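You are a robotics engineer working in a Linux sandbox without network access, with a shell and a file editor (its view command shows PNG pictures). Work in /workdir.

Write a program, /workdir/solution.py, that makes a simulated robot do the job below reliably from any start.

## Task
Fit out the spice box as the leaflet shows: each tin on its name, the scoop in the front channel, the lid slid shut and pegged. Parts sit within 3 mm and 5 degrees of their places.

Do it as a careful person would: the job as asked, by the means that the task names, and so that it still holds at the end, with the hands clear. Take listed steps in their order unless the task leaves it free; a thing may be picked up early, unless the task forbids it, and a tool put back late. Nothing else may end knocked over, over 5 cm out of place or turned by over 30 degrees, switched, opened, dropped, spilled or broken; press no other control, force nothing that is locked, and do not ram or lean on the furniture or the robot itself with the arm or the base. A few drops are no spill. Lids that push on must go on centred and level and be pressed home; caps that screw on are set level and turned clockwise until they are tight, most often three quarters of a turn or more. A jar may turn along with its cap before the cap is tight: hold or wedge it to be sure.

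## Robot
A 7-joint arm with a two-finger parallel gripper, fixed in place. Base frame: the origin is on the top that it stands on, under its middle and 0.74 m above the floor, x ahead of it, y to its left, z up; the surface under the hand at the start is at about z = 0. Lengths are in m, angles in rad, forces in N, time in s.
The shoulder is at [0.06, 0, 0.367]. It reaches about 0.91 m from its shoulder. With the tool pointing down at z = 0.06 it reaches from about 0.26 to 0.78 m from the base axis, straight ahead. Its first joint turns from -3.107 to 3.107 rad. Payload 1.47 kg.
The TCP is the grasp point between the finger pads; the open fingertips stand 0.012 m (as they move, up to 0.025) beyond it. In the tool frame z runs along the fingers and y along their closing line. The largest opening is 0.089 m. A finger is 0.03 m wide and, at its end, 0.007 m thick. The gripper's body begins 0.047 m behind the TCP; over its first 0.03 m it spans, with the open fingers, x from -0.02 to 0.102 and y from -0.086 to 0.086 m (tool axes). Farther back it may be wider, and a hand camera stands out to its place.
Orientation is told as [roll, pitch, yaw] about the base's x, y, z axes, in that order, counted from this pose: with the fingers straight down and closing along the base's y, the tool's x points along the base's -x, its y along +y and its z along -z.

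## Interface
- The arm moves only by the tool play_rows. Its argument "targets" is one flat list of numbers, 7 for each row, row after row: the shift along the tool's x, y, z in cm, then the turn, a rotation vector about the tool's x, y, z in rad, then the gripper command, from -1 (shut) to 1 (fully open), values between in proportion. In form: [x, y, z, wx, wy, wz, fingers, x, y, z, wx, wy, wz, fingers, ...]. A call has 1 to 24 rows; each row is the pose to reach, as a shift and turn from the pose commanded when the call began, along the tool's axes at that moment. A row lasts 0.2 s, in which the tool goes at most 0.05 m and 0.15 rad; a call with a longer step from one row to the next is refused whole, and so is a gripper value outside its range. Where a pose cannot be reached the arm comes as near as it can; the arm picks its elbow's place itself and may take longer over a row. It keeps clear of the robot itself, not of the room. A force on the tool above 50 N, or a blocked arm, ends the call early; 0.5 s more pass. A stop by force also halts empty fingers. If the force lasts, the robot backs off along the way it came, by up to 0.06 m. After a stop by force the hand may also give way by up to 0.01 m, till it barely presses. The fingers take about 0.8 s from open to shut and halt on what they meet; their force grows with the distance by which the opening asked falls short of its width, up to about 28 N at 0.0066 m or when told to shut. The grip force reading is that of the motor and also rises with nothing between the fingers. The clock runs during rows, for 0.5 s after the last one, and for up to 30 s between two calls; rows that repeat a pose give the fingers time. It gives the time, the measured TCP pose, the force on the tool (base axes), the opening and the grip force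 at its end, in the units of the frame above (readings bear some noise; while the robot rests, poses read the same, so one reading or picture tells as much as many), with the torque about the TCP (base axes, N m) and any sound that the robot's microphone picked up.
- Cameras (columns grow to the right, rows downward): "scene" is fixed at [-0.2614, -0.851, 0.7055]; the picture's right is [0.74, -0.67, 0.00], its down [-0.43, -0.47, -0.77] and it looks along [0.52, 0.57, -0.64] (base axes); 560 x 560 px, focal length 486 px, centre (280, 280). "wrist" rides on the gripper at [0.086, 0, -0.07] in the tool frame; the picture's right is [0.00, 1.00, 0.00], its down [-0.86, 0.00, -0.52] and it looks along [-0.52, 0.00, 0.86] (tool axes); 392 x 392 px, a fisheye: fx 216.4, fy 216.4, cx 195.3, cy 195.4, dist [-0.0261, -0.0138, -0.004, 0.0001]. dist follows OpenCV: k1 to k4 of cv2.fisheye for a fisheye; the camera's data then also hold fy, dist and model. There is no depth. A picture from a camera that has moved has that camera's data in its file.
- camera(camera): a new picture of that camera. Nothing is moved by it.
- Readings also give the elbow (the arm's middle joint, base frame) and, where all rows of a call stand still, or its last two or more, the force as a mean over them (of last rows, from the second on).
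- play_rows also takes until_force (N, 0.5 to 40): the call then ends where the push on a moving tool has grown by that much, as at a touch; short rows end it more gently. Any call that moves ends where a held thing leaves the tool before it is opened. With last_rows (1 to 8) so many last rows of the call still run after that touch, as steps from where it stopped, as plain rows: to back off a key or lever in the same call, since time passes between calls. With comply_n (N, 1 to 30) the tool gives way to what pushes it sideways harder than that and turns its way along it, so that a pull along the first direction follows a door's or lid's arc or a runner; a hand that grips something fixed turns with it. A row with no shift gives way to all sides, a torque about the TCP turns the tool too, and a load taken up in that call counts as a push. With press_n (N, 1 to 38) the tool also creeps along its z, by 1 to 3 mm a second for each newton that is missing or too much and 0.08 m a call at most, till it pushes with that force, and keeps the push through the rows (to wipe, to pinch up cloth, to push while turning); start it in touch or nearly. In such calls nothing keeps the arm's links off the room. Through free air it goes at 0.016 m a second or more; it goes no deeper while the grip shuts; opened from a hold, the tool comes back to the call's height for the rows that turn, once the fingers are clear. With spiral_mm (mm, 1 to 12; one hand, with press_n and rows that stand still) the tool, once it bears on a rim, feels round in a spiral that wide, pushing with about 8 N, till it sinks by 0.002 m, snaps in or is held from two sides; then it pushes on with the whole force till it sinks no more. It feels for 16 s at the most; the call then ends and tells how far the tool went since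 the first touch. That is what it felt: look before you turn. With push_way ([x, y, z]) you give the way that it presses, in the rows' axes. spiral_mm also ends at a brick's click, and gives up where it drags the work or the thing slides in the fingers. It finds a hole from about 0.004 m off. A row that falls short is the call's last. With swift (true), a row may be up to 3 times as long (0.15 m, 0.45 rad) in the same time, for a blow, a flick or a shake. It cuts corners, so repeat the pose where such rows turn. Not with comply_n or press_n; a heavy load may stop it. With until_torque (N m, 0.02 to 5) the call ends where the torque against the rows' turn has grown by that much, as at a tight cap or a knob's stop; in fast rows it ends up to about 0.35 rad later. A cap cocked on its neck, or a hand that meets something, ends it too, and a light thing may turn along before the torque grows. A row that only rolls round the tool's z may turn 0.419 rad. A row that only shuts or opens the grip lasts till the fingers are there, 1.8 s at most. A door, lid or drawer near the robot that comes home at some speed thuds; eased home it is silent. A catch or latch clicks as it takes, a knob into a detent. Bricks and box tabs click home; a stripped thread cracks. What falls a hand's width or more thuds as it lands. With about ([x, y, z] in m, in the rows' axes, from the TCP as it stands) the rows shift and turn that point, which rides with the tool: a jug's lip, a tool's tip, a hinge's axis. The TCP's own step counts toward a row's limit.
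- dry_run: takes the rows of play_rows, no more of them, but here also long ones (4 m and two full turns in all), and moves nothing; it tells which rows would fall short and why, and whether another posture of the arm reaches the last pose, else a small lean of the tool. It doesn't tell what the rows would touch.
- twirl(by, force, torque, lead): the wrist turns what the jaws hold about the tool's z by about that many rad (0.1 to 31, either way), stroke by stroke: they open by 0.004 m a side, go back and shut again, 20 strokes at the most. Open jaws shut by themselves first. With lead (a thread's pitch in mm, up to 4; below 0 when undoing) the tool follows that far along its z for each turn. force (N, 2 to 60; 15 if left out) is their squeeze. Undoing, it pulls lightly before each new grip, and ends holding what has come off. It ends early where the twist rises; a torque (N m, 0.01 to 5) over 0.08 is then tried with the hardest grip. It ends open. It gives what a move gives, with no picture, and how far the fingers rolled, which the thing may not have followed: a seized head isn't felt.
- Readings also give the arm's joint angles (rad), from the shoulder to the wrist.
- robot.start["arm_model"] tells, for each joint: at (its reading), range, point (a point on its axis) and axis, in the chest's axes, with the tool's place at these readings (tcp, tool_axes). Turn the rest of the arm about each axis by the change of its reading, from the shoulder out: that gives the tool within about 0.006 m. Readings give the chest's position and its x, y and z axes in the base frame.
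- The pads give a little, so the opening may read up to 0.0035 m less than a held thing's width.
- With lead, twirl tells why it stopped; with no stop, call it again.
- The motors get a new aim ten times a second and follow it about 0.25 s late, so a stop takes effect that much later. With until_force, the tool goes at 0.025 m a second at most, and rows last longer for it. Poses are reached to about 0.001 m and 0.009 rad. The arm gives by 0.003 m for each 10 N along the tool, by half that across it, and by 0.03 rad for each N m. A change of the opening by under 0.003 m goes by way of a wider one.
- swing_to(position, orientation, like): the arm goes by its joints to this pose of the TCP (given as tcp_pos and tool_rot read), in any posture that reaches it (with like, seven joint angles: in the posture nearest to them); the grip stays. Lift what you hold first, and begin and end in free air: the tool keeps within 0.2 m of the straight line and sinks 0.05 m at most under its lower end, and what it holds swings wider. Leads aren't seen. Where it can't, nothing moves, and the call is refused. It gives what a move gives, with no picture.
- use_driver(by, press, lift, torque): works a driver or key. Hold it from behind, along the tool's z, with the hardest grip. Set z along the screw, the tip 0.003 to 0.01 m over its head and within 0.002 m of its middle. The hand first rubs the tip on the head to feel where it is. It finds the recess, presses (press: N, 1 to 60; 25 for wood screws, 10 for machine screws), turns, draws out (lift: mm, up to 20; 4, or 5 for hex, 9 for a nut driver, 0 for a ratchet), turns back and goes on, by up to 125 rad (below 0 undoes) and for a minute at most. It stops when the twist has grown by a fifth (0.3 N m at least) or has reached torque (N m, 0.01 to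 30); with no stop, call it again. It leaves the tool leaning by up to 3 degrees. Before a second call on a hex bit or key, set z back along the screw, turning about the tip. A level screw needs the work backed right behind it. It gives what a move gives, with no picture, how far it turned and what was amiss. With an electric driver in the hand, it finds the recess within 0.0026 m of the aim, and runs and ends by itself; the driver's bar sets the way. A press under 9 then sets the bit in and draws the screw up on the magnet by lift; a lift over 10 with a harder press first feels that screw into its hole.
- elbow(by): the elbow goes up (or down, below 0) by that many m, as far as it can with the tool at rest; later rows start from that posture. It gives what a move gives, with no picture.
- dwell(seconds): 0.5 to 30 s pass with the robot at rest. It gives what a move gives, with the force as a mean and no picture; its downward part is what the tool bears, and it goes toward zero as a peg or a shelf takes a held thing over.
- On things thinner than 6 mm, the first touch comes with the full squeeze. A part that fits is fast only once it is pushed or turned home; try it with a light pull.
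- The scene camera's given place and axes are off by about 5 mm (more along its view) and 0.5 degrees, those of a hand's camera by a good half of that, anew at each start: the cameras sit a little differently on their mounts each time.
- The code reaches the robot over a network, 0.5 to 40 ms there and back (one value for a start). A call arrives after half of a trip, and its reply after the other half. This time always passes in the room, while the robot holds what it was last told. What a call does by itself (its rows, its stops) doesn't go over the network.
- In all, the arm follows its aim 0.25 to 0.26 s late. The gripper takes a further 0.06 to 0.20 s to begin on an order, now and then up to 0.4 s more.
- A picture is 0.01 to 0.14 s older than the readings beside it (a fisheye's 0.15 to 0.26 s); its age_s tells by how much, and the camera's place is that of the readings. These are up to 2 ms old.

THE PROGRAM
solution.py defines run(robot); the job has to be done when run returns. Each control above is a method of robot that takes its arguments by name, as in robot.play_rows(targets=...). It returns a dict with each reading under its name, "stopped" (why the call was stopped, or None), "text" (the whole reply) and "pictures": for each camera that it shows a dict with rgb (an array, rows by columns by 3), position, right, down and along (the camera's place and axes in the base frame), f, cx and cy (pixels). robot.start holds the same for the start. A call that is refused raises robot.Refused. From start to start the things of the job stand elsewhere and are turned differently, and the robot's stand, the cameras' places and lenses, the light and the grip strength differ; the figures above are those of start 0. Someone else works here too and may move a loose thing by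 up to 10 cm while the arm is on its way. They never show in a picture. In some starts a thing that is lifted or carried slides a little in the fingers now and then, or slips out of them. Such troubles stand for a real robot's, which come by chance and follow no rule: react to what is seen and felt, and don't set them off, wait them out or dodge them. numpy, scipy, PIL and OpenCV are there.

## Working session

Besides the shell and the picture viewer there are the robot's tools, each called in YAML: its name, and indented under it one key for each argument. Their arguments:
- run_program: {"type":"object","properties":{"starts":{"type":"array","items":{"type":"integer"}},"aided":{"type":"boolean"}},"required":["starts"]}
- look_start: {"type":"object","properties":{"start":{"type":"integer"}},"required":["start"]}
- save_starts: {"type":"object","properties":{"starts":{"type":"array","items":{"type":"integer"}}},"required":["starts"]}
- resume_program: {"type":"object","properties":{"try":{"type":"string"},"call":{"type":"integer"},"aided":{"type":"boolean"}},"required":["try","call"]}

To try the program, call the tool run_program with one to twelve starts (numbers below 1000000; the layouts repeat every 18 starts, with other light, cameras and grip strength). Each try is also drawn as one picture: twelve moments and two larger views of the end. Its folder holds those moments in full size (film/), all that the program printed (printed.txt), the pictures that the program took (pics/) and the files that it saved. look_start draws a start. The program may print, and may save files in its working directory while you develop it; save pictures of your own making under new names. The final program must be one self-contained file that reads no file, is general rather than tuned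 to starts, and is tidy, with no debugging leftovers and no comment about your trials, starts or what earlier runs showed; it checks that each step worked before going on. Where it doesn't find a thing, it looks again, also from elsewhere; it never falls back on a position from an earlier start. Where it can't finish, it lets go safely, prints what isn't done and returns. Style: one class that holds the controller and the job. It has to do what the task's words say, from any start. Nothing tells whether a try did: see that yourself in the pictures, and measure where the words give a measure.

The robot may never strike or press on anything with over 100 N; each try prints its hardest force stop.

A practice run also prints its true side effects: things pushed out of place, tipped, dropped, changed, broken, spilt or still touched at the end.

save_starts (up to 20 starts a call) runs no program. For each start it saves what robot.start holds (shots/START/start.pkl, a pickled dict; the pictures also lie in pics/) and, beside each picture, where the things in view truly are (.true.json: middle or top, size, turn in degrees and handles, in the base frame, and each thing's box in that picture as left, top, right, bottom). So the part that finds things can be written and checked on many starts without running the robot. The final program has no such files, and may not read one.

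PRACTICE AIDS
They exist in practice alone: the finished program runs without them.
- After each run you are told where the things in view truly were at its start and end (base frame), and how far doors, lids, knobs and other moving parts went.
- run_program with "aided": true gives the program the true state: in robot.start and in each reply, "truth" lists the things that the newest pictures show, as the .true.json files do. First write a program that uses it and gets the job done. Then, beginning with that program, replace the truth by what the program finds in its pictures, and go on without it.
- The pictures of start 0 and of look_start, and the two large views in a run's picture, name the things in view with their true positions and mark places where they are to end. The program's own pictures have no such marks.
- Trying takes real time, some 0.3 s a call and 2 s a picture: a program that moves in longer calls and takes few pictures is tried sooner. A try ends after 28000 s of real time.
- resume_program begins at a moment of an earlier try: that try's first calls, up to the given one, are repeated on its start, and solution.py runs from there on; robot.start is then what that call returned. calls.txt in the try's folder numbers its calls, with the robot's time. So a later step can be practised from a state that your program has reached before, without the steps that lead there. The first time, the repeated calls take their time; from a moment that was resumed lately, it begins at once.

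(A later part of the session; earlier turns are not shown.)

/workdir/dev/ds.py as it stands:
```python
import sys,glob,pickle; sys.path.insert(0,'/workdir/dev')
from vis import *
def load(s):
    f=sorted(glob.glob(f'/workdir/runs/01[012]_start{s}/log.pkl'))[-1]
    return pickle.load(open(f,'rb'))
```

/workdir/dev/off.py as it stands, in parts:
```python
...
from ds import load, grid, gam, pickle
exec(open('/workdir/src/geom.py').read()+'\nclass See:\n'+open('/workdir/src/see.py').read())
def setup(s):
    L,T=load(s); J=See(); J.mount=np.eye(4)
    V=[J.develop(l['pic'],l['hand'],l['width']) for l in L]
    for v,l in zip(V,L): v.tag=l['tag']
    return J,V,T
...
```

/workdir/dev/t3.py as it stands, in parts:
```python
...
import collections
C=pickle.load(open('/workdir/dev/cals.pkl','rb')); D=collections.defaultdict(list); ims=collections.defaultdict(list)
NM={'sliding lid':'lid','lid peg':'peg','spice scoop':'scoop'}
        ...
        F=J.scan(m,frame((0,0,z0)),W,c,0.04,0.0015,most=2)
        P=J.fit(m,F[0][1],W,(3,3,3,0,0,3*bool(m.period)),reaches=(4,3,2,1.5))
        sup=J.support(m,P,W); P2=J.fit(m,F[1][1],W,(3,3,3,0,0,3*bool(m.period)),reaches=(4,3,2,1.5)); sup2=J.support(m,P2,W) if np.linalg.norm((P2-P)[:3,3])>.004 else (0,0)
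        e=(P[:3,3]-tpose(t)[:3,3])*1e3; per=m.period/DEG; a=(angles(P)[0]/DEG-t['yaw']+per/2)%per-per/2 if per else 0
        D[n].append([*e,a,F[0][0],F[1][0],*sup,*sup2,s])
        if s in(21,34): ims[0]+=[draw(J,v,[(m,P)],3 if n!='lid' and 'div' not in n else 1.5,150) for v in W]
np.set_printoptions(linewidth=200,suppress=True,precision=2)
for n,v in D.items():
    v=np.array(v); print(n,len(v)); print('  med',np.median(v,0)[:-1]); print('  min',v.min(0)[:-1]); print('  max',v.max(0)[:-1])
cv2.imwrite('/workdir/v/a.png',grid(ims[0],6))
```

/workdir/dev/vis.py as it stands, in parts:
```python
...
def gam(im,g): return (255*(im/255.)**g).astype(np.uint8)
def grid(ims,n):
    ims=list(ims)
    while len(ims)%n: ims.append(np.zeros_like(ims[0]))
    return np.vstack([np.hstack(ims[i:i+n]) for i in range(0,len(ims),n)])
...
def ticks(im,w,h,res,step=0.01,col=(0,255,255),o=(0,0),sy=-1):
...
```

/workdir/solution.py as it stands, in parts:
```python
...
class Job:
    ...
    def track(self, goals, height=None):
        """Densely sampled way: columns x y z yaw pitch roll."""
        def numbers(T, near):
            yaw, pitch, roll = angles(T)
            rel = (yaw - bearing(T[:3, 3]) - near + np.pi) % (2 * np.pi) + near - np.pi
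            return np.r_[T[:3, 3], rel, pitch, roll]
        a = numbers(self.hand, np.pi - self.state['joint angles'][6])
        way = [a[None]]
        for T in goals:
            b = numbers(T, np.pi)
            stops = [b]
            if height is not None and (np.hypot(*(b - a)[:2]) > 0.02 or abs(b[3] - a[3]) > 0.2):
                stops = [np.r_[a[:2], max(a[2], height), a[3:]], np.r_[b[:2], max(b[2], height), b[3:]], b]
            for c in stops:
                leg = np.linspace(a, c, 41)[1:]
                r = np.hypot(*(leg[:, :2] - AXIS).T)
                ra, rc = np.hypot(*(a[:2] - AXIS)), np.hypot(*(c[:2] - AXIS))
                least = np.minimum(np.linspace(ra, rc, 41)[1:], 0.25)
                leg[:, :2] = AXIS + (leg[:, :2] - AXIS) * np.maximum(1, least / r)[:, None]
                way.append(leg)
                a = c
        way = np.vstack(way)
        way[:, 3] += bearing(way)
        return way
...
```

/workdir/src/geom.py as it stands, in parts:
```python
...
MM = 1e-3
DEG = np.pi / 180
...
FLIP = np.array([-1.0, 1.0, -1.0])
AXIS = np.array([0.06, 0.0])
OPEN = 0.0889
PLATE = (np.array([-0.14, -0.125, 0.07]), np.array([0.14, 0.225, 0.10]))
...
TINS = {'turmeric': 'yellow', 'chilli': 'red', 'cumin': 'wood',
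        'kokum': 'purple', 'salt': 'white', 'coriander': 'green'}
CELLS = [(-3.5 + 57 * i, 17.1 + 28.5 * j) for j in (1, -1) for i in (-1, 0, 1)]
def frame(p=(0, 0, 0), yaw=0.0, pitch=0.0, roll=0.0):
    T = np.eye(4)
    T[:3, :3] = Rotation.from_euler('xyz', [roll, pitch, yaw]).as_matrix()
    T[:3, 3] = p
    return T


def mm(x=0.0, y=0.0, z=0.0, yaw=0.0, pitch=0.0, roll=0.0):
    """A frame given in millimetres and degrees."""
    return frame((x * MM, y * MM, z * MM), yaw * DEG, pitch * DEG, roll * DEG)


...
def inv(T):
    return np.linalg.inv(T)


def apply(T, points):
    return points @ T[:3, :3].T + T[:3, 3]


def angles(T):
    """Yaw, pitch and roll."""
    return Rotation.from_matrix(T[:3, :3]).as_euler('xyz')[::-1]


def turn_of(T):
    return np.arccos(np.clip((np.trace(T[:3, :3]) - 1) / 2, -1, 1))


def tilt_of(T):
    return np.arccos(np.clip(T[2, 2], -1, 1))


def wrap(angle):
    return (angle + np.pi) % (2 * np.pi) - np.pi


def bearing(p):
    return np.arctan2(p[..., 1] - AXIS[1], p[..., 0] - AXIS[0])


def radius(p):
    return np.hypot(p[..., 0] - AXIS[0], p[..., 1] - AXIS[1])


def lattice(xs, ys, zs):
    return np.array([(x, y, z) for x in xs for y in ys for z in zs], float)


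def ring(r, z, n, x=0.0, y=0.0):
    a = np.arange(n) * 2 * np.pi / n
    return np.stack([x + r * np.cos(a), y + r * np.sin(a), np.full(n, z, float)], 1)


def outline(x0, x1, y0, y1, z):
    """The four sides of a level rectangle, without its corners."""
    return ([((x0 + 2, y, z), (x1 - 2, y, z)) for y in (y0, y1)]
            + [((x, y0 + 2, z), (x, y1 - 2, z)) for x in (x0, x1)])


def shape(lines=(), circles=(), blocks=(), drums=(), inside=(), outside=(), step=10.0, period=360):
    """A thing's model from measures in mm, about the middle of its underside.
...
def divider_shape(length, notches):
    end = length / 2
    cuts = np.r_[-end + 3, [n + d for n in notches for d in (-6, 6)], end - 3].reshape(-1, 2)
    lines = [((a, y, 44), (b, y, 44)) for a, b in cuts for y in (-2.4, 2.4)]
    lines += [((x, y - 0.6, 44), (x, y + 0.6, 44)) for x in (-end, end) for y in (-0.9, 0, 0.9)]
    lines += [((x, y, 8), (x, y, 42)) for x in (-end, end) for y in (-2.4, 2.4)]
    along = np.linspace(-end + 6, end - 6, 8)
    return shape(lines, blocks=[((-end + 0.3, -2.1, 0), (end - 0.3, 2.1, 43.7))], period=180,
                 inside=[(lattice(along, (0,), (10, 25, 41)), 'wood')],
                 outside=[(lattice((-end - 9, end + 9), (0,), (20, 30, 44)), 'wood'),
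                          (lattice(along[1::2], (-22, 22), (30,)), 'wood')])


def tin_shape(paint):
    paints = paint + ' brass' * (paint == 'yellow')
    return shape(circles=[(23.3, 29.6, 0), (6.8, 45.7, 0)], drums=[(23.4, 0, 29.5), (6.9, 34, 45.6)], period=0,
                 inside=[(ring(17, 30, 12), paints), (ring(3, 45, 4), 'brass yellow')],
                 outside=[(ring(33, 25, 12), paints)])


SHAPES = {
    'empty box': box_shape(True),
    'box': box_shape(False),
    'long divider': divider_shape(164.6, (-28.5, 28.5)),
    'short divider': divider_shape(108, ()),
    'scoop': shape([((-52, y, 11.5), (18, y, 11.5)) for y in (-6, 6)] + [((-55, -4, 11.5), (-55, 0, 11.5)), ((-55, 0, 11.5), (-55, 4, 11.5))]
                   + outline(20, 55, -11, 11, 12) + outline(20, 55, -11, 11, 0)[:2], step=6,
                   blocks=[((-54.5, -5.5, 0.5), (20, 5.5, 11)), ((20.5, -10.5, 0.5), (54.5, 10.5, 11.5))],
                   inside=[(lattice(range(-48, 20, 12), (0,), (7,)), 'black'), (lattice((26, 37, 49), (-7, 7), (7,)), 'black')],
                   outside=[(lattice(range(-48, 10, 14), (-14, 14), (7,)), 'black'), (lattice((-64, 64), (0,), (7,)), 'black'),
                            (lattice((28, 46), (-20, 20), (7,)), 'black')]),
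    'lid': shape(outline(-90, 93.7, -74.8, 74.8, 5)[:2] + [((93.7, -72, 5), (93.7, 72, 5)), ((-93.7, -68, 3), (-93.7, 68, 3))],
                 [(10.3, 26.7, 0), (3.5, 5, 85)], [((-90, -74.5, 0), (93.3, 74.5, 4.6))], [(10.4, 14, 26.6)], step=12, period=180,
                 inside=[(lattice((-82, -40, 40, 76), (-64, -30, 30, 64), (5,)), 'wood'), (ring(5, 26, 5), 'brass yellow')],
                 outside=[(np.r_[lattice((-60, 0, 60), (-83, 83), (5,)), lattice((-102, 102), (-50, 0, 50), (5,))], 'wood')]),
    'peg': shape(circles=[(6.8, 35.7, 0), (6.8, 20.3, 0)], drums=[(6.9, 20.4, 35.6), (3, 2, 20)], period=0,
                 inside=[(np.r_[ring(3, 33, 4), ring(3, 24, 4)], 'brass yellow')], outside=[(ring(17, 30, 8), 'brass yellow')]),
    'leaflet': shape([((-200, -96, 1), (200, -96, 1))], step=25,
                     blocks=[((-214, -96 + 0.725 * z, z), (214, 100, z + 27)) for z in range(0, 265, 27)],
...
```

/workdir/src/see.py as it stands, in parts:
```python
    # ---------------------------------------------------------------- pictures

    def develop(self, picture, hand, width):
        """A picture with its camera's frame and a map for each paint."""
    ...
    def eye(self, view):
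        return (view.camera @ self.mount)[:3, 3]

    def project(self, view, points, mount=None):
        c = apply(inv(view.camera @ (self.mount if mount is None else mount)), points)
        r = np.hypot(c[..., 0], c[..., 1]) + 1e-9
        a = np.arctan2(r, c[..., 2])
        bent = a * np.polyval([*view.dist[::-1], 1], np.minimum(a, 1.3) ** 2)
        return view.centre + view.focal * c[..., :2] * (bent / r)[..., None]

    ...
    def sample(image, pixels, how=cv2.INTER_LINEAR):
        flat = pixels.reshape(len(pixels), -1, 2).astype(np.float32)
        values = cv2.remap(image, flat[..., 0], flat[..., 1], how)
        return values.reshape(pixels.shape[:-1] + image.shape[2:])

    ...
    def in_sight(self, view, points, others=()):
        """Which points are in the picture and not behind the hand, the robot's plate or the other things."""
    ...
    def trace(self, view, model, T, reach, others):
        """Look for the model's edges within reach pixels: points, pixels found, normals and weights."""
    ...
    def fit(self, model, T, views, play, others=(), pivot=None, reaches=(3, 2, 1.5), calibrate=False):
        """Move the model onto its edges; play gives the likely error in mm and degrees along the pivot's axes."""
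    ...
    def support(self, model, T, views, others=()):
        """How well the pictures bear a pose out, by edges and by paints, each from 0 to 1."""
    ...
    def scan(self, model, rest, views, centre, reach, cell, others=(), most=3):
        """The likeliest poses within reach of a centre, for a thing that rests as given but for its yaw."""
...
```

View /workdir/v/a.png

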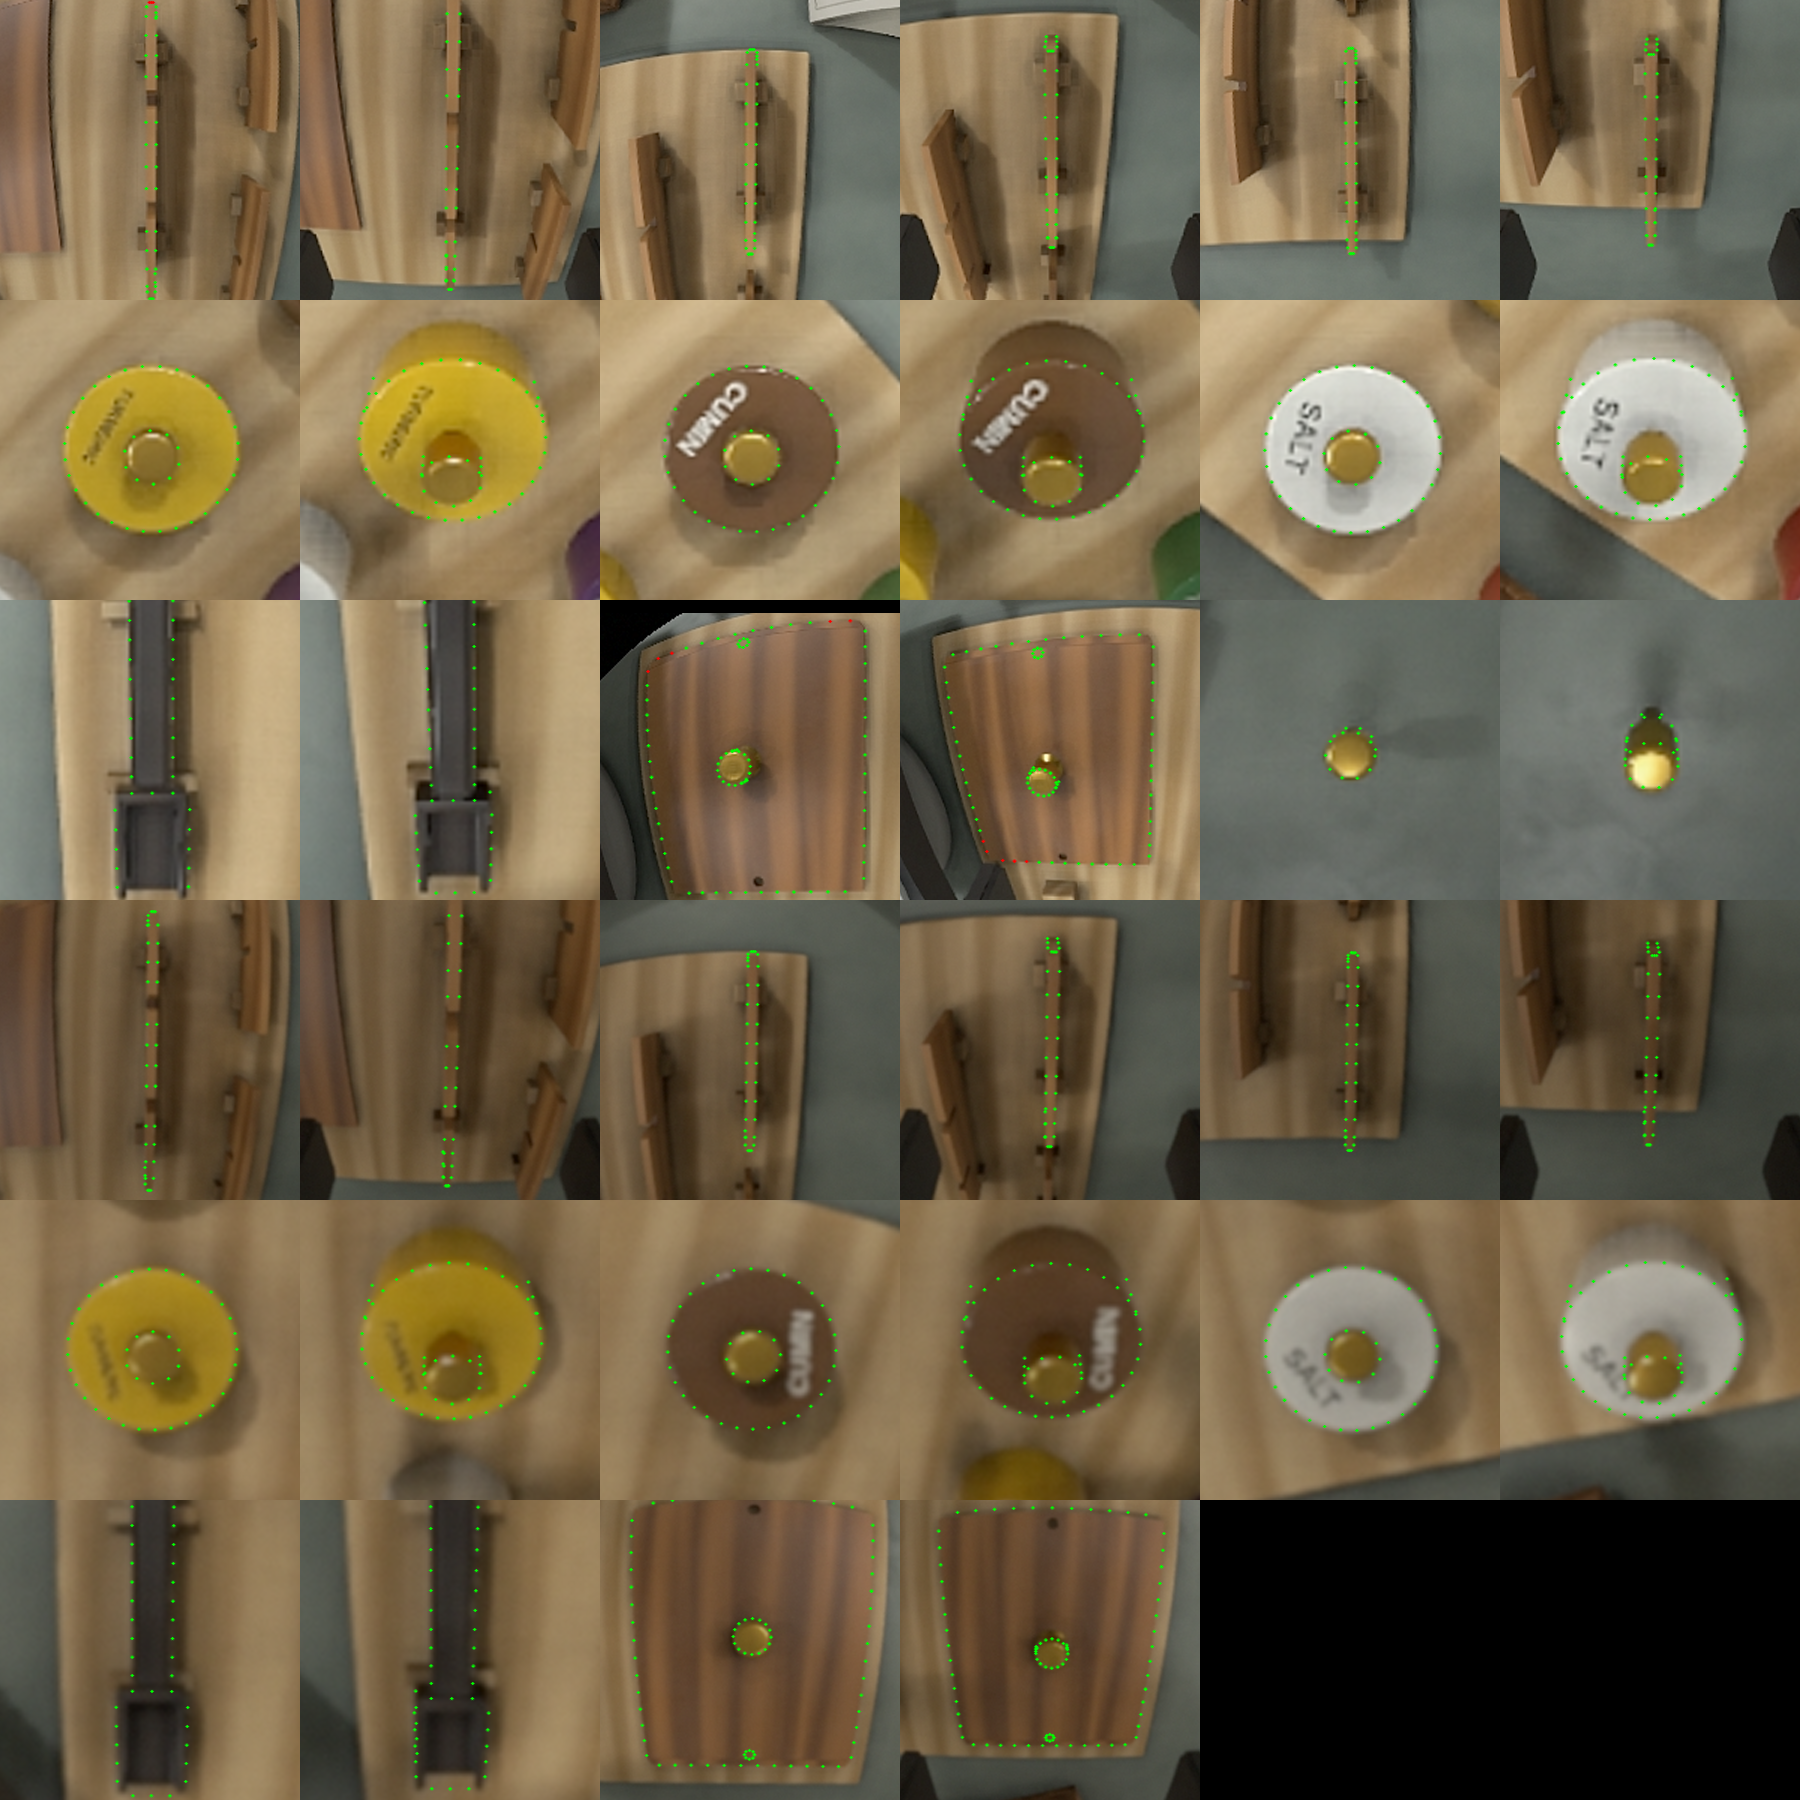

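```bash
cd /workdir; cat > dev/t4.py <<'E'
from off import *
C=pickle.load(open('/workdir/dev/cals.pkl','rb')); ims=[]
def ortho(J,v,T,w,h,res):
    a=(np.arange(int(w/res))+.5)*res-w/2; b=(np.arange(int(h/res))+.5)*res-h/2
    P=np.stack(np.meshgrid(a,-b,[0.]),-1)[:,:,0]
    return gam(J.sample(v.rgb[:,:,::-1].copy(),J.project(v,apply(T,P)),cv2.INTER_CUBIC).clip(0,255),0.65).copy()
from vis import ticks
for s,n in((25,'lid peg'),(34,'lid peg')):
    J,V,T=setup(s); J.mount,B=C[s]; t=[t for t in T if t['name']==n][0]
    for v in [v for v in V if v.tag==n]: ims.append(ticks(ortho(J,v,frame(t['centre'],t['yaw']*DEG),.06,.04,.0001),.06,.04,.0001,.005))
for s,n in((23,'spice scoop'),(30,'spice scoop'),(26,'spice scoop'),(21,'spice scoop')):
    J,V,T=setup(s); J.mount,B=C[s]; t=[t for t in T if t['name']==n][0]
    for v in [v for v in V if v.tag==n]: ims.append(ticks(ortho(J,v,frame([*t['centre'][:2],.028],t['yaw']*DEG),.15,.1,.00025),.15,.1,.00025))
cv2.imwrite('/workdir/v/a.png',grid([cv2.resize(i,(600,400)) for i in ims],3))
E
python dev/t4.py
```

```text
(no output)
```

View /workdir/v/a.png

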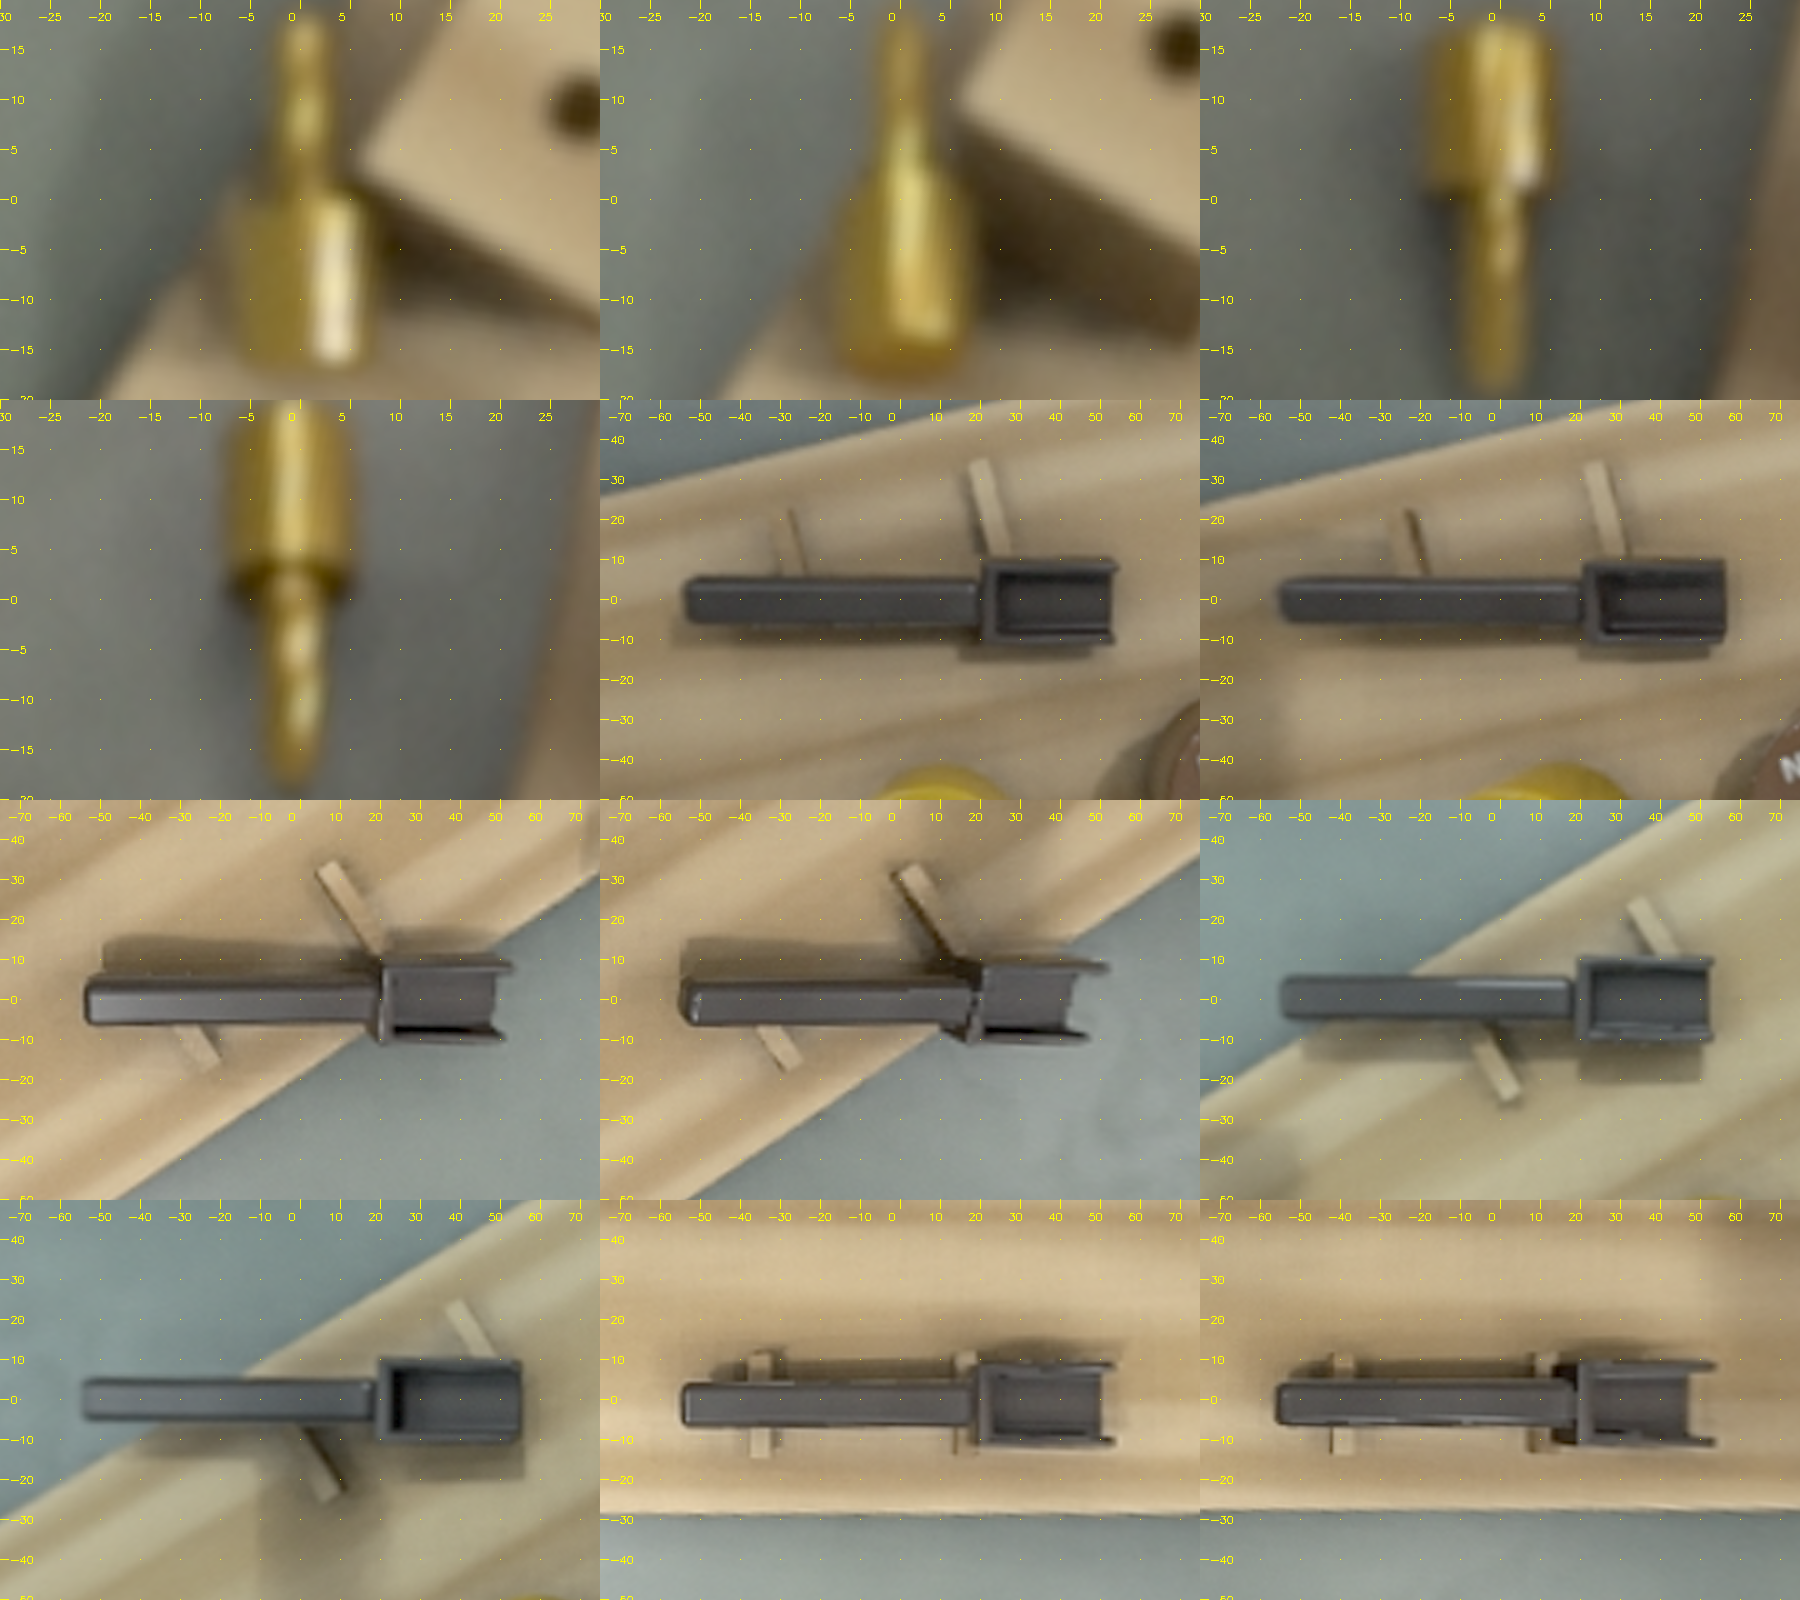

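```bash
cd /workdir; python - <<'E'
s=open('src/geom.py').read()
a=s.index("    'scoop': shape("); b=s.index("                   inside=[(lattice(range(-48, 20, 12)")
s=s[:a]+"""    'scoop': shape([((-52, y, 9.5), (18, y, 9.5)) for y in (-6, 6)] + outline(20, 55, -11, 11, 11.7)[:3]
                   + [((x, y, z), (x, y + 4, z)) for x, z in ((-55, 9.5), (55, 1.5)) for y in (-4, 0)], step=6,
                   blocks=[((-54.5, -5.5, 0.5), (20, 5.5, 9)), ((20.5, -10.5, 0), (54, 10.5, 1))],
"""+s[b:]
s=s.replace("circles=[(6.8, 35.7, 0), (6.8, 20.3, 0)], drums=[(6.9, 20.4, 35.6), (3, 2, 20)]","circles=[(6.6, 35.6, 0), (6.7, 18.3, 0), (2.2, 0.6, 0)], drums=[(7, 19, 35), (3, 2, 18)]")
open('src/geom.py','w').write(s)
s=open('src/see.py').read()
s+='''
    def shade(self, views, points):
        """The mean log brightness at some points."""
        values = [self.sample(v.hue, self.project(v, points))[self.in_sight(v, points), 2] for v in views]
        return np.mean(np.concatenate(values)) if sum(map(len, values)) else np.nan

    def hole_last(self, T, views):
        """A lid's pose turned so that its x runs toward the end with the peg hole."""
        def dip(pose):
            return self.shade(views, apply(pose, MM * ring(1, 4, 4, 85))) - self.shade(views, apply(pose, MM * lattice([85], (-8, 8), [5])))
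        return min(T, T @ mm(yaw=180), key=lambda pose: np.nan_to_num(dip(pose), nan=-0.25))
'''
open('src/see.py','w').write(s)
s=open('dev/t3.py').read()
s=s.replace("        P=J.fit(m,F[0][1],W","        if n=='lid': F[0]=(F[0][0],J.hole_last(J.fit(m,F[0][1],W,(3,3,0,0,0,3)),W))\n        P=J.fit(m,F[0][1],W")
s=s.replace("per=m.period/DEG;","per=m.period/DEG*(1+(n=='lid'));")
s=s.replace("        if s in(21,34)","""        P0=J.fit(m,frame([*P[:2,3],z0],angles(P)[0]),W,(3,3,0,0,0,3*bool(m.period)))
        for v in W:
            mid,found,nrm,w=J.trace(v,m,P0,1.5,())
            for p,f,nn,ww in zip(mid,found,nrm,w):
                k=np.flatnonzero((m.mid==p).all(1))
                if not len(k) or ww<.5: continue
                h=m.half[k[0]]
                if abs(h[2])>1e-6: continue
                o=np.array([h[1],-h[0],0]); o/=np.linalg.norm(o); 
                circ=abs(h[0]*h[1])>1e-12 or not m.period
                if not circ: o=np.abs(o)
                a0=J.project(v,apply(P0,p[None]))[0]; d=(J.project(v,apply(P0,p[None]+o*MM))[0]-a0)@nn
                key=('c',round(p[2]*1e3,1)) if circ else ('x',round(p[0]*1e3,1)) if o[0]>.5 else ('y',round(p[1]*1e3,1))
                E[n,key].append((f-a0)@nn/d)
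        if s in(21,34)""").replace("ims=collections","E=collections.defaultdict(list); ims=collections")
s+="\nfor n in D: print(n,[(k[1],round(float(np.median(v)),2),len(v)) for k,v in E.items() if k[0]==n])\nprint([(int(r[-1]),np.round(r[:4],1).tolist()) for n in D for r in D[n] if np.abs(r[:2]).max()>2.2 or abs(r[3])>1],)"
s=s.replace("    v=np.array(v); print(n,len(v))","    if n not in('lid','scoop','peg'): continue\n    v=np.array(v); print(n,len(v))")
open('dev/t3.py','w').write(s)
E
python dev/t3.py | sed 's/np.float64//g'
```

```text
23 scoop tilt 13 [0.01, 0.033]
25 peg tilt 90 [0.009, 0.025]
30 scoop tilt 18 [0.007, 0.035]
34 peg tilt 90 [-0.003, 0.016]
scoop 16
  med [-0.26 -0.36  0.41  0.12  0.72  0.24  0.85  1.05  0.4   0.36]
  min [-2.91 -1.37 -0.84 -0.56  0.29  0.17  0.56  0.56  0.24  0.25]
  max [0.87 0.44 1.6  0.49 0.8  0.27 0.93 1.05 0.49 0.55]
lid 18
  med [ 0.06 -0.17  0.88 -0.08  0.6   0.07  0.74  1.04  0.42  0.15]
  min [-1.17 -1.53 -0.91 -0.58  0.5   0.06  0.57  0.86  0.32  0.14]
  max [1.79 2.79 2.74 0.84 0.65 0.07 0.88 1.05 0.51 0.17]
peg 16
  med [-0.58 -0.21 -1.03  0.    0.56  0.07  0.58  0.9   0.36  0.3 ]
  min [-1.63 -0.82 -2.89  0.    0.5   0.05  0.48  0.74  0.24  0.1 ]
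  max [1.1  1.03 2.61 0.   0.66 0.15 0.69 1.03 0.55 0.59]
long divider [(('y', (-2.4)), -0.07, 426), (('y', (2.4)), 0.11, 419), (('x', (-82.3)), -0.12, 108), (('x', (82.3)), 0.1, 75)]
short divider [(('y', (-2.4)), 0.01, 706), (('y', (2.4)), -0.0, 654), (('x', (54.0)), 0.01, 203), (('x', (-54.0)), -0.3, 160)]
turmeric [(('c', (29.6)), 0.02, 1151), (('c', (45.7)), -0.21, 325)]
cumin [(('c', (29.6)), 0.04, 1092), (('c', (45.7)), -0.21, 360)]
salt [(('c', (29.6)), 0.12, 1148), (('c', (45.7)), -0.04, 354)]
scoop [(('y', (-6.0)), 0.0, 360), (('y', (6.0)), 0.01, 335), (('y', (-11.0)), 0.05, 152), (('y', (11.0)), -0.13, 148), (('x', (20.0)), 0.03, 92), (('x', (-55.0)), -0.32, 51), (('x', (55.0)), 0.65, 62)]
lid [(('y', (-74.8)), -0.19, 450), (('y', (74.8)), 0.23, 494), (('x', (93.7)), -0.11, 367), (('x', (-93.7)), -0.01, 312), (('x', (10.3)), -0.31, 25), (('c', (26.7)), -0.27, 355), (('y', (10.3)), -0.03, 29), (('x', (-10.3)), 0.86, 31), (('y', (-10.3)), 1.01, 30), (('x', (88.5)), 0.49, 36), (('c', (5.0)), 0.21, 140), (('y', (3.5)), -0.27, 34), (('x', (81.5)), 0.1, 35), (('y', (-3.5)), -0.57, 34)]
peg [(('c', (35.6)), -0.23, 244), (('c', (18.3)), -0.53, 115), (('c', (0.6)), 0.24, 4)]
[(25, [1.2, 1.5, 3.0, -2.5]), (25, [0.8, -5.0, -3.8, -3.2]), (27, [-0.6, 2.9, 2.4, 0.2]), (28, [1.4, 2.4, 2.3, 0.1]), (30, [-0.5, -4.2, -3.4, -0.1]), (31, [-0.7, -2.7, -1.1, 0.1]), (32, [2.1, -5.5, -4.4, -3.2]), (18, [-2.9, -0.1, -0.8, 0.2]), (33, [1.8, 2.8, 2.5, -0.1])]
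```

```bash
cd /workdir; python - <<'E'
s=open('src/geom.py').read()
s=s.replace("outline(-90, 93.7, -74.8, 74.8, 5)[:2]","outline(-90, 93.7, -75, 75, 5)[:2]")
s=s.replace("[(10.3, 26.7, 0), (3.5, 5, 85)]","[(10.1, 26.7, 0), (3.5, 5, 85.2)]")
s=s.replace("(6.8, 45.7, 0)","(6.6, 45.7, 0)").replace("[(6.6, 35.6, 0), (6.7, 18.3, 0)","[(6.45, 35.6, 0), (6.5, 18.3, 0)")
s=s.replace("    along = np.linspace(-end + 6","    lines += [((-end + 4, y, 0), (end - 4, y, 0)) for y in (-2.4, 2.4)]\n    along = np.linspace(-end + 6")
s=s.replace("    'leaflet': shape(","""    'block': shape(outline(-15, 15, -15, 15, 19), [(3.5, 19, 0)], [((-15, -15, 0), (15, 15, 18.6))], step=6, period=90,
                   inside=[(ring(10, 19, 8), 'board')], outside=[(ring(1, 19, 3), 'board table')]),
    'leaflet': shape(""")
s+='''
SOLID_BOX = shape([((0, 0, 0), (1, 0, 0))], blocks=[((-95.5, -80.5, 0), (95.5, 80.5, 69))])

# Per kind of part: the opening to come down with, the width held and the opening that lets go.
JAWS = {'long divider': (0.022, 0.0048, 0.012), 'short divider': (0.022, 0.0048, 0.012),
        'scoop': (0.026, 0.012, 0.0152), 'lid': (0.040, 0.021, 0.036), 'peg': (0.026, 0.014, 0.024),
        **dict.fromkeys(TINS, (0.030, 0.014, 0.019))}
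# The job's steps: each part and its place in the box's frame.
STEPS = [('long divider', mm(-3.5, 17.1, 10)), ('short divider', mm(-32, 17.1, 10, 90)), ('short divider', mm(25, 17.1, 10, 90)),
         *[(name, mm(x, y, 10)) for name, (x, y) in zip(TINS, CELLS)],
         ('scoop', mm(-3.5, -57.5, 38)), ('lid', mm(2.3, 0, 58.1)), ('peg', mm(87.5, 0, 45.1))]
RUN_UP = 0.176


def plate_gap(points):
    """How far the nearest of these points is from the robot's plate, seen from above."""
    over = np.maximum(PLATE[0][:2] - points[..., :2], points[..., :2] - PLATE[1][:2])
    return (np.linalg.norm(np.maximum(over, 0), axis=-1) + np.minimum(over.max(-1), 0)).min(-1)


def hand_points(opening):
    """Points all over the fingers, the gripper's body and the camera, in the hand's frame."""
    w, across = opening / 2 / MM, np.linspace(-15, 15, 7)
    return MM * np.vstack([
        lattice(across, (-w - 7, -w, w, w + 7), (-25, -20)),
        lattice(across, (-w - 14.5, -w - 7, -w, w, w + 7, w + 14.5), (-16, -8, 0, 8, 16)),
        lattice((-15, 15), (-w - 38, -w - 20, w + 20, w + 38), (33, 47)),
        lattice((-30, 0, 30), (-55, 0, 55), (50, 80, 120, 160, 220)), lattice((-102, -70), (-22, 22), (50, 70, 90))])


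class Trouble(Exception):
    """A step did not go as planned."""
'''
open('src/geom.py','w').write(s)
E
cat > src/arm.py <<'E'
    def __init__(self, robot):
        self.robot = robot
        self.state = robot.start
        self.opening = OPEN
        self.mount = np.eye(4)      # correction of the wrist camera's given frame
        self.box = None
        self.leaflet = []           # (model, pose), once seen
        self.fitted = []            # (model, pose in the box's frame)
        self.boards = []
        self.overview = []
        self.emptied = []           # spots that were cleared after the overview was taken
        self.held = None            # name of the part in the fingers
        self.carried = None         # its pose in the hand's frame

    # --------------------------------------------------------------------- arm

    @property
    def hand(self):
        return frame(self.state['tcp_pos'], *self.state['tool_rot'][::-1])

    def rows(self, poses):
        back, out, turn = inv(self.hand), [], np.zeros(3)
        for T in poses:
            step = back @ T
            short = Rotation.from_matrix(step[:3, :3]).as_rotvec()
            long = short * (1 - 2 * np.pi / max(np.linalg.norm(short), 1e-6))
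            turn = min(short, long, key=lambda w: np.linalg.norm(w - turn)) if short.any() else short
            out += [*(100 * FLIP * step[:3, 3]), *(FLIP * turn), 2 * self.opening / OPEN - 1]
        return [float(v) for v in out]

    def play(self, poses, **options):
        """Run the poses as rows; False if the call was stopped."""
        self.state = self.robot.play_rows(targets=self.rows(poses), **options)
        if self.held and self.state['width'] < 0.5 * JAWS[self.held][1]:
            name, self.held = self.held, None
            raise Trouble(f'the {name} slipped out of the fingers')
        return not self.state['stopped']

    def route(self, goals, height=None, step=0.04, turn=0.12):
        """Poses along the way to each goal: round the robot's column, with the wrist turning the way it is free to.

        With a height, the hand rises to it before it goes across.
        """
        def numbers(T, near):
            yaw, pitch, roll = angles(T)
            return np.r_[T[:3, 3], near + wrap(yaw - bearing(T[:3, 3]) - near), pitch, roll]

        here, poses = numbers(self.hand, np.pi - self.state['joint angles'][6]), []
        for T in goals:
            goal = numbers(T, np.pi)
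            if abs(wrap(goal[3] - here[3])) < 0.1:
                goal = numbers(T, here[3])
            stops = [goal]
            if height and (np.hypot(*(goal - here)[:2]) > 0.02 or abs(goal[3] - here[3]) > 0.2):
                stops = [np.r_[q[:2], max(q[2], height), q[3:]] for q in (here, goal)] + stops
            for stop in stops:
                leg = np.linspace(here, stop, 61)
                if np.hypot(*(stop - here)[:2]) > 0.1:
                    least = np.minimum(np.linspace(radius(here), radius(stop), 61) + 0.1 * np.sin(np.linspace(0, np.pi, 61)), 0.25)
                    leg[:, :2] = AXIS + (leg[:, :2] - AXIS) * np.maximum(1, least / radius(leg))[:, None]
                leg[:, 3] += bearing(leg)
                gaps = np.diff(leg, axis=0)
                cost = np.r_[0, np.cumsum(np.maximum(np.linalg.norm(gaps[:, :3], axis=1) / step, np.abs(gaps[:, 3:]).sum(1) / turn))]
                for at in np.linspace(0, cost[-1], int(np.ceil(cost[-1] - 1e-6)) + 1)[1:]:
                    q = [np.interp(at, cost, column) for column in leg.T]
                    poses.append(frame(q[:3], *q[3:]))
                here = stop
        return poses or [goals[-1]]

    def go(self, goal, height=None, step=0.04, rest=0, **options):
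        """Move to a pose; False if something stopped the hand on the way."""
        poses = self.route([goal], height, min(step, 0.028) if self.held else step, 0.09 if self.held else 0.12)
        poses += poses[-1:] * rest
        while poses:
            n = len(poses) if len(poses) <= 24 else 20
            if not self.play(poses[:n], **options):
                return False
            poses = poses[n:]
        return True

    def move(self, goal, height=None, **options):
        if not self.go(goal, height, **options) or np.linalg.norm((self.hand - goal)[:3, 3]) > 0.02:
            raise Trouble(f"the arm did not get to {np.round(goal[:3, 3], 3)}: {self.state['stopped']}")

    def travel(self, goal, height=0.135):
        """A longer move above everything on the table, which ends with the elbow up."""
        self.move(goal, height)
        side = np.cross([*(goal[:2, 3] - AXIS) / radius(goal[:3, 3]), 0], self.state['elbow'] - np.r_[AXIS, 0])[2]
        if abs(side) > 0.09 and radius(goal[:3, 3]) > 0.23:
            self.state = self.robot.elbow(by=0.3)
        if np.linalg.norm((self.hand - goal)[:3, 3]) > 0.002:
            self.move(goal)

    def settle(self, goal, within=0.4 * MM):
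        """Creep up on a pose until the readings agree with it."""
        for _ in range(7):
            self.move(goal, step=0.015, rest=2)
            miss = (self.hand - goal)[:3, 3]
            if np.abs(miss[:2]).max() < within and abs(miss[2]) < 2 * within and turn_of(inv(goal) @ self.hand) < 0.009:
                break

    def touch(self, goal, force, step=0.003):
        """Go slowly toward a pose; True if the hand met something."""
        met = not self.go(goal, step=step, until_force=force)
        self.play([self.hand] * 2)
        return met

    def fingers(self, opening):
        self.opening = opening
        self.play([self.hand])
        self.play([self.hand] * 2)

    def reachable(self, goals, height=None):
        poses = self.route(goals, height, 0.15, 0.7)
        return len(poses) <= 24 and 'every row is in reach' in self.robot.dry_run(targets=self.rows(poses))['text']

    @staticmethod
    def strain(T):
        """How awkward a pose is for the arm: 0 is easy, and from 10 on it is not worth asking for."""
        p, up = T[:3, 3], T[:3, 2]
        out = np.r_[(p[:2] - AXIS) / radius(p), 0]
        out -= up * (out @ up)
        span = np.linalg.norm(p + 0.247 * up - 0.076 * out / np.linalg.norm(out) - (*AXIS, 0.367))
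        wrist = abs(wrap(angles(T)[0] - bearing(p) - np.pi)) / DEG
        return (np.interp(wrist, (90, 130, 152, 160), (0, 0.3, 2, 10))
                + np.interp(span, (0.06, 0.09, 0.15, 0.61, 0.645, 0.655), (10, 1.5, 0, 0, 1, 10)))

    @staticmethod
    def collides(T, opening, things, margin):
        points = apply(T, hand_points(opening))
        for model, pose in things:
            local = apply(inv(pose), points)
            if any(((local > low - margin) & (local < high + margin)).all(1).any() for low, high in model.blocks):
                return True
        return False
E
cat > src/find.py <<'E'
    # ----------------------------------------------------------------- looking

    def look(self):
        self.state = self.robot.dwell(seconds=0.6)
        return self.develop(self.robot.camera(camera='wrist')['pictures']['wrist'], self.hand, self.state['width'])

    def look_at(self, point, yaw, height, slant=10, aside=0.0):
        """A picture of a point, taken with the fingers down, the hand at a height and near a yaw."""
        def stand(turn):
            T = frame((*point[:2], height), yaw + turn * DEG) @ frame((0.086 - (height + 0.07 - point[2]) * np.tan(slant * DEG), aside, 0))
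            T[:2, 3] = AXIS + (T[:2, 3] - AXIS) * np.clip(radius(T[:3, 3]), 0.24, 0.68) / radius(T[:3, 3])
            while self.collides(T, self.opening, self.leaflet, 0.02):
                T[2, 3] += 0.02
            return T

        self.opening = self.opening if self.held else OPEN
        turn = min(range(-180, 180, 20), key=lambda turn: self.strain(stand(turn)) + abs(turn) / 90 + 20 * stand(turn)[2, 3])
        self.travel(stand(turn), max(0.135, min(self.hand[2, 3], stand(turn)[2, 3])))
        return self.look()

    def survey(self, out=0.33):
        """Pictures of the whole table from high up."""
        self.opening = OPEN
        self.move(frame((0, 0, max(0, 0.36 - self.hand[2, 3]))) @ self.hand)
        views = []
        for way in np.array([60, 20, -20, -60]) * DEG * np.copysign(1, self.hand[1, 3]):
            self.travel(frame((AXIS[0] + out * np.cos(way), out * np.sin(way), 0.36), way + np.pi, 0.45))
            views.append(self.look())
        return views

    def ground(self, views, paints, z):
        """For a grid of places at a height: the most and the mean that the views show of some paints."""
        grid = np.stack(np.meshgrid(np.arange(-0.15, 0.9, 0.004), np.arange(-0.9, 0.9, 0.004), [z], indexing='ij'), -1)[:, :, 0]
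        seen = np.array([self.in_sight(v, grid, self.leaflet) for v in views])
        shown = np.array([self.sample(sum(v.paint[p] for p in paints), self.project(v, grid)) for v in views]) * seen
        return grid, shown.max(0), shown.sum(0) / np.maximum(seen.sum(0), 1)

    def free_table(self, views, without=None):
        """A function that tells how far points are from anything that stands on the table."""
        grid, shown, _ = self.ground(views, ('table', 'black'), 0.003)
        free = cv2.medianBlur((shown > 0.5).astype(np.uint8), 3)
        under = (np.abs(apply(inv(self.box), grid)[..., :2]) < (0.101, 0.086)).all(2)
        free[under] = without == 'box'
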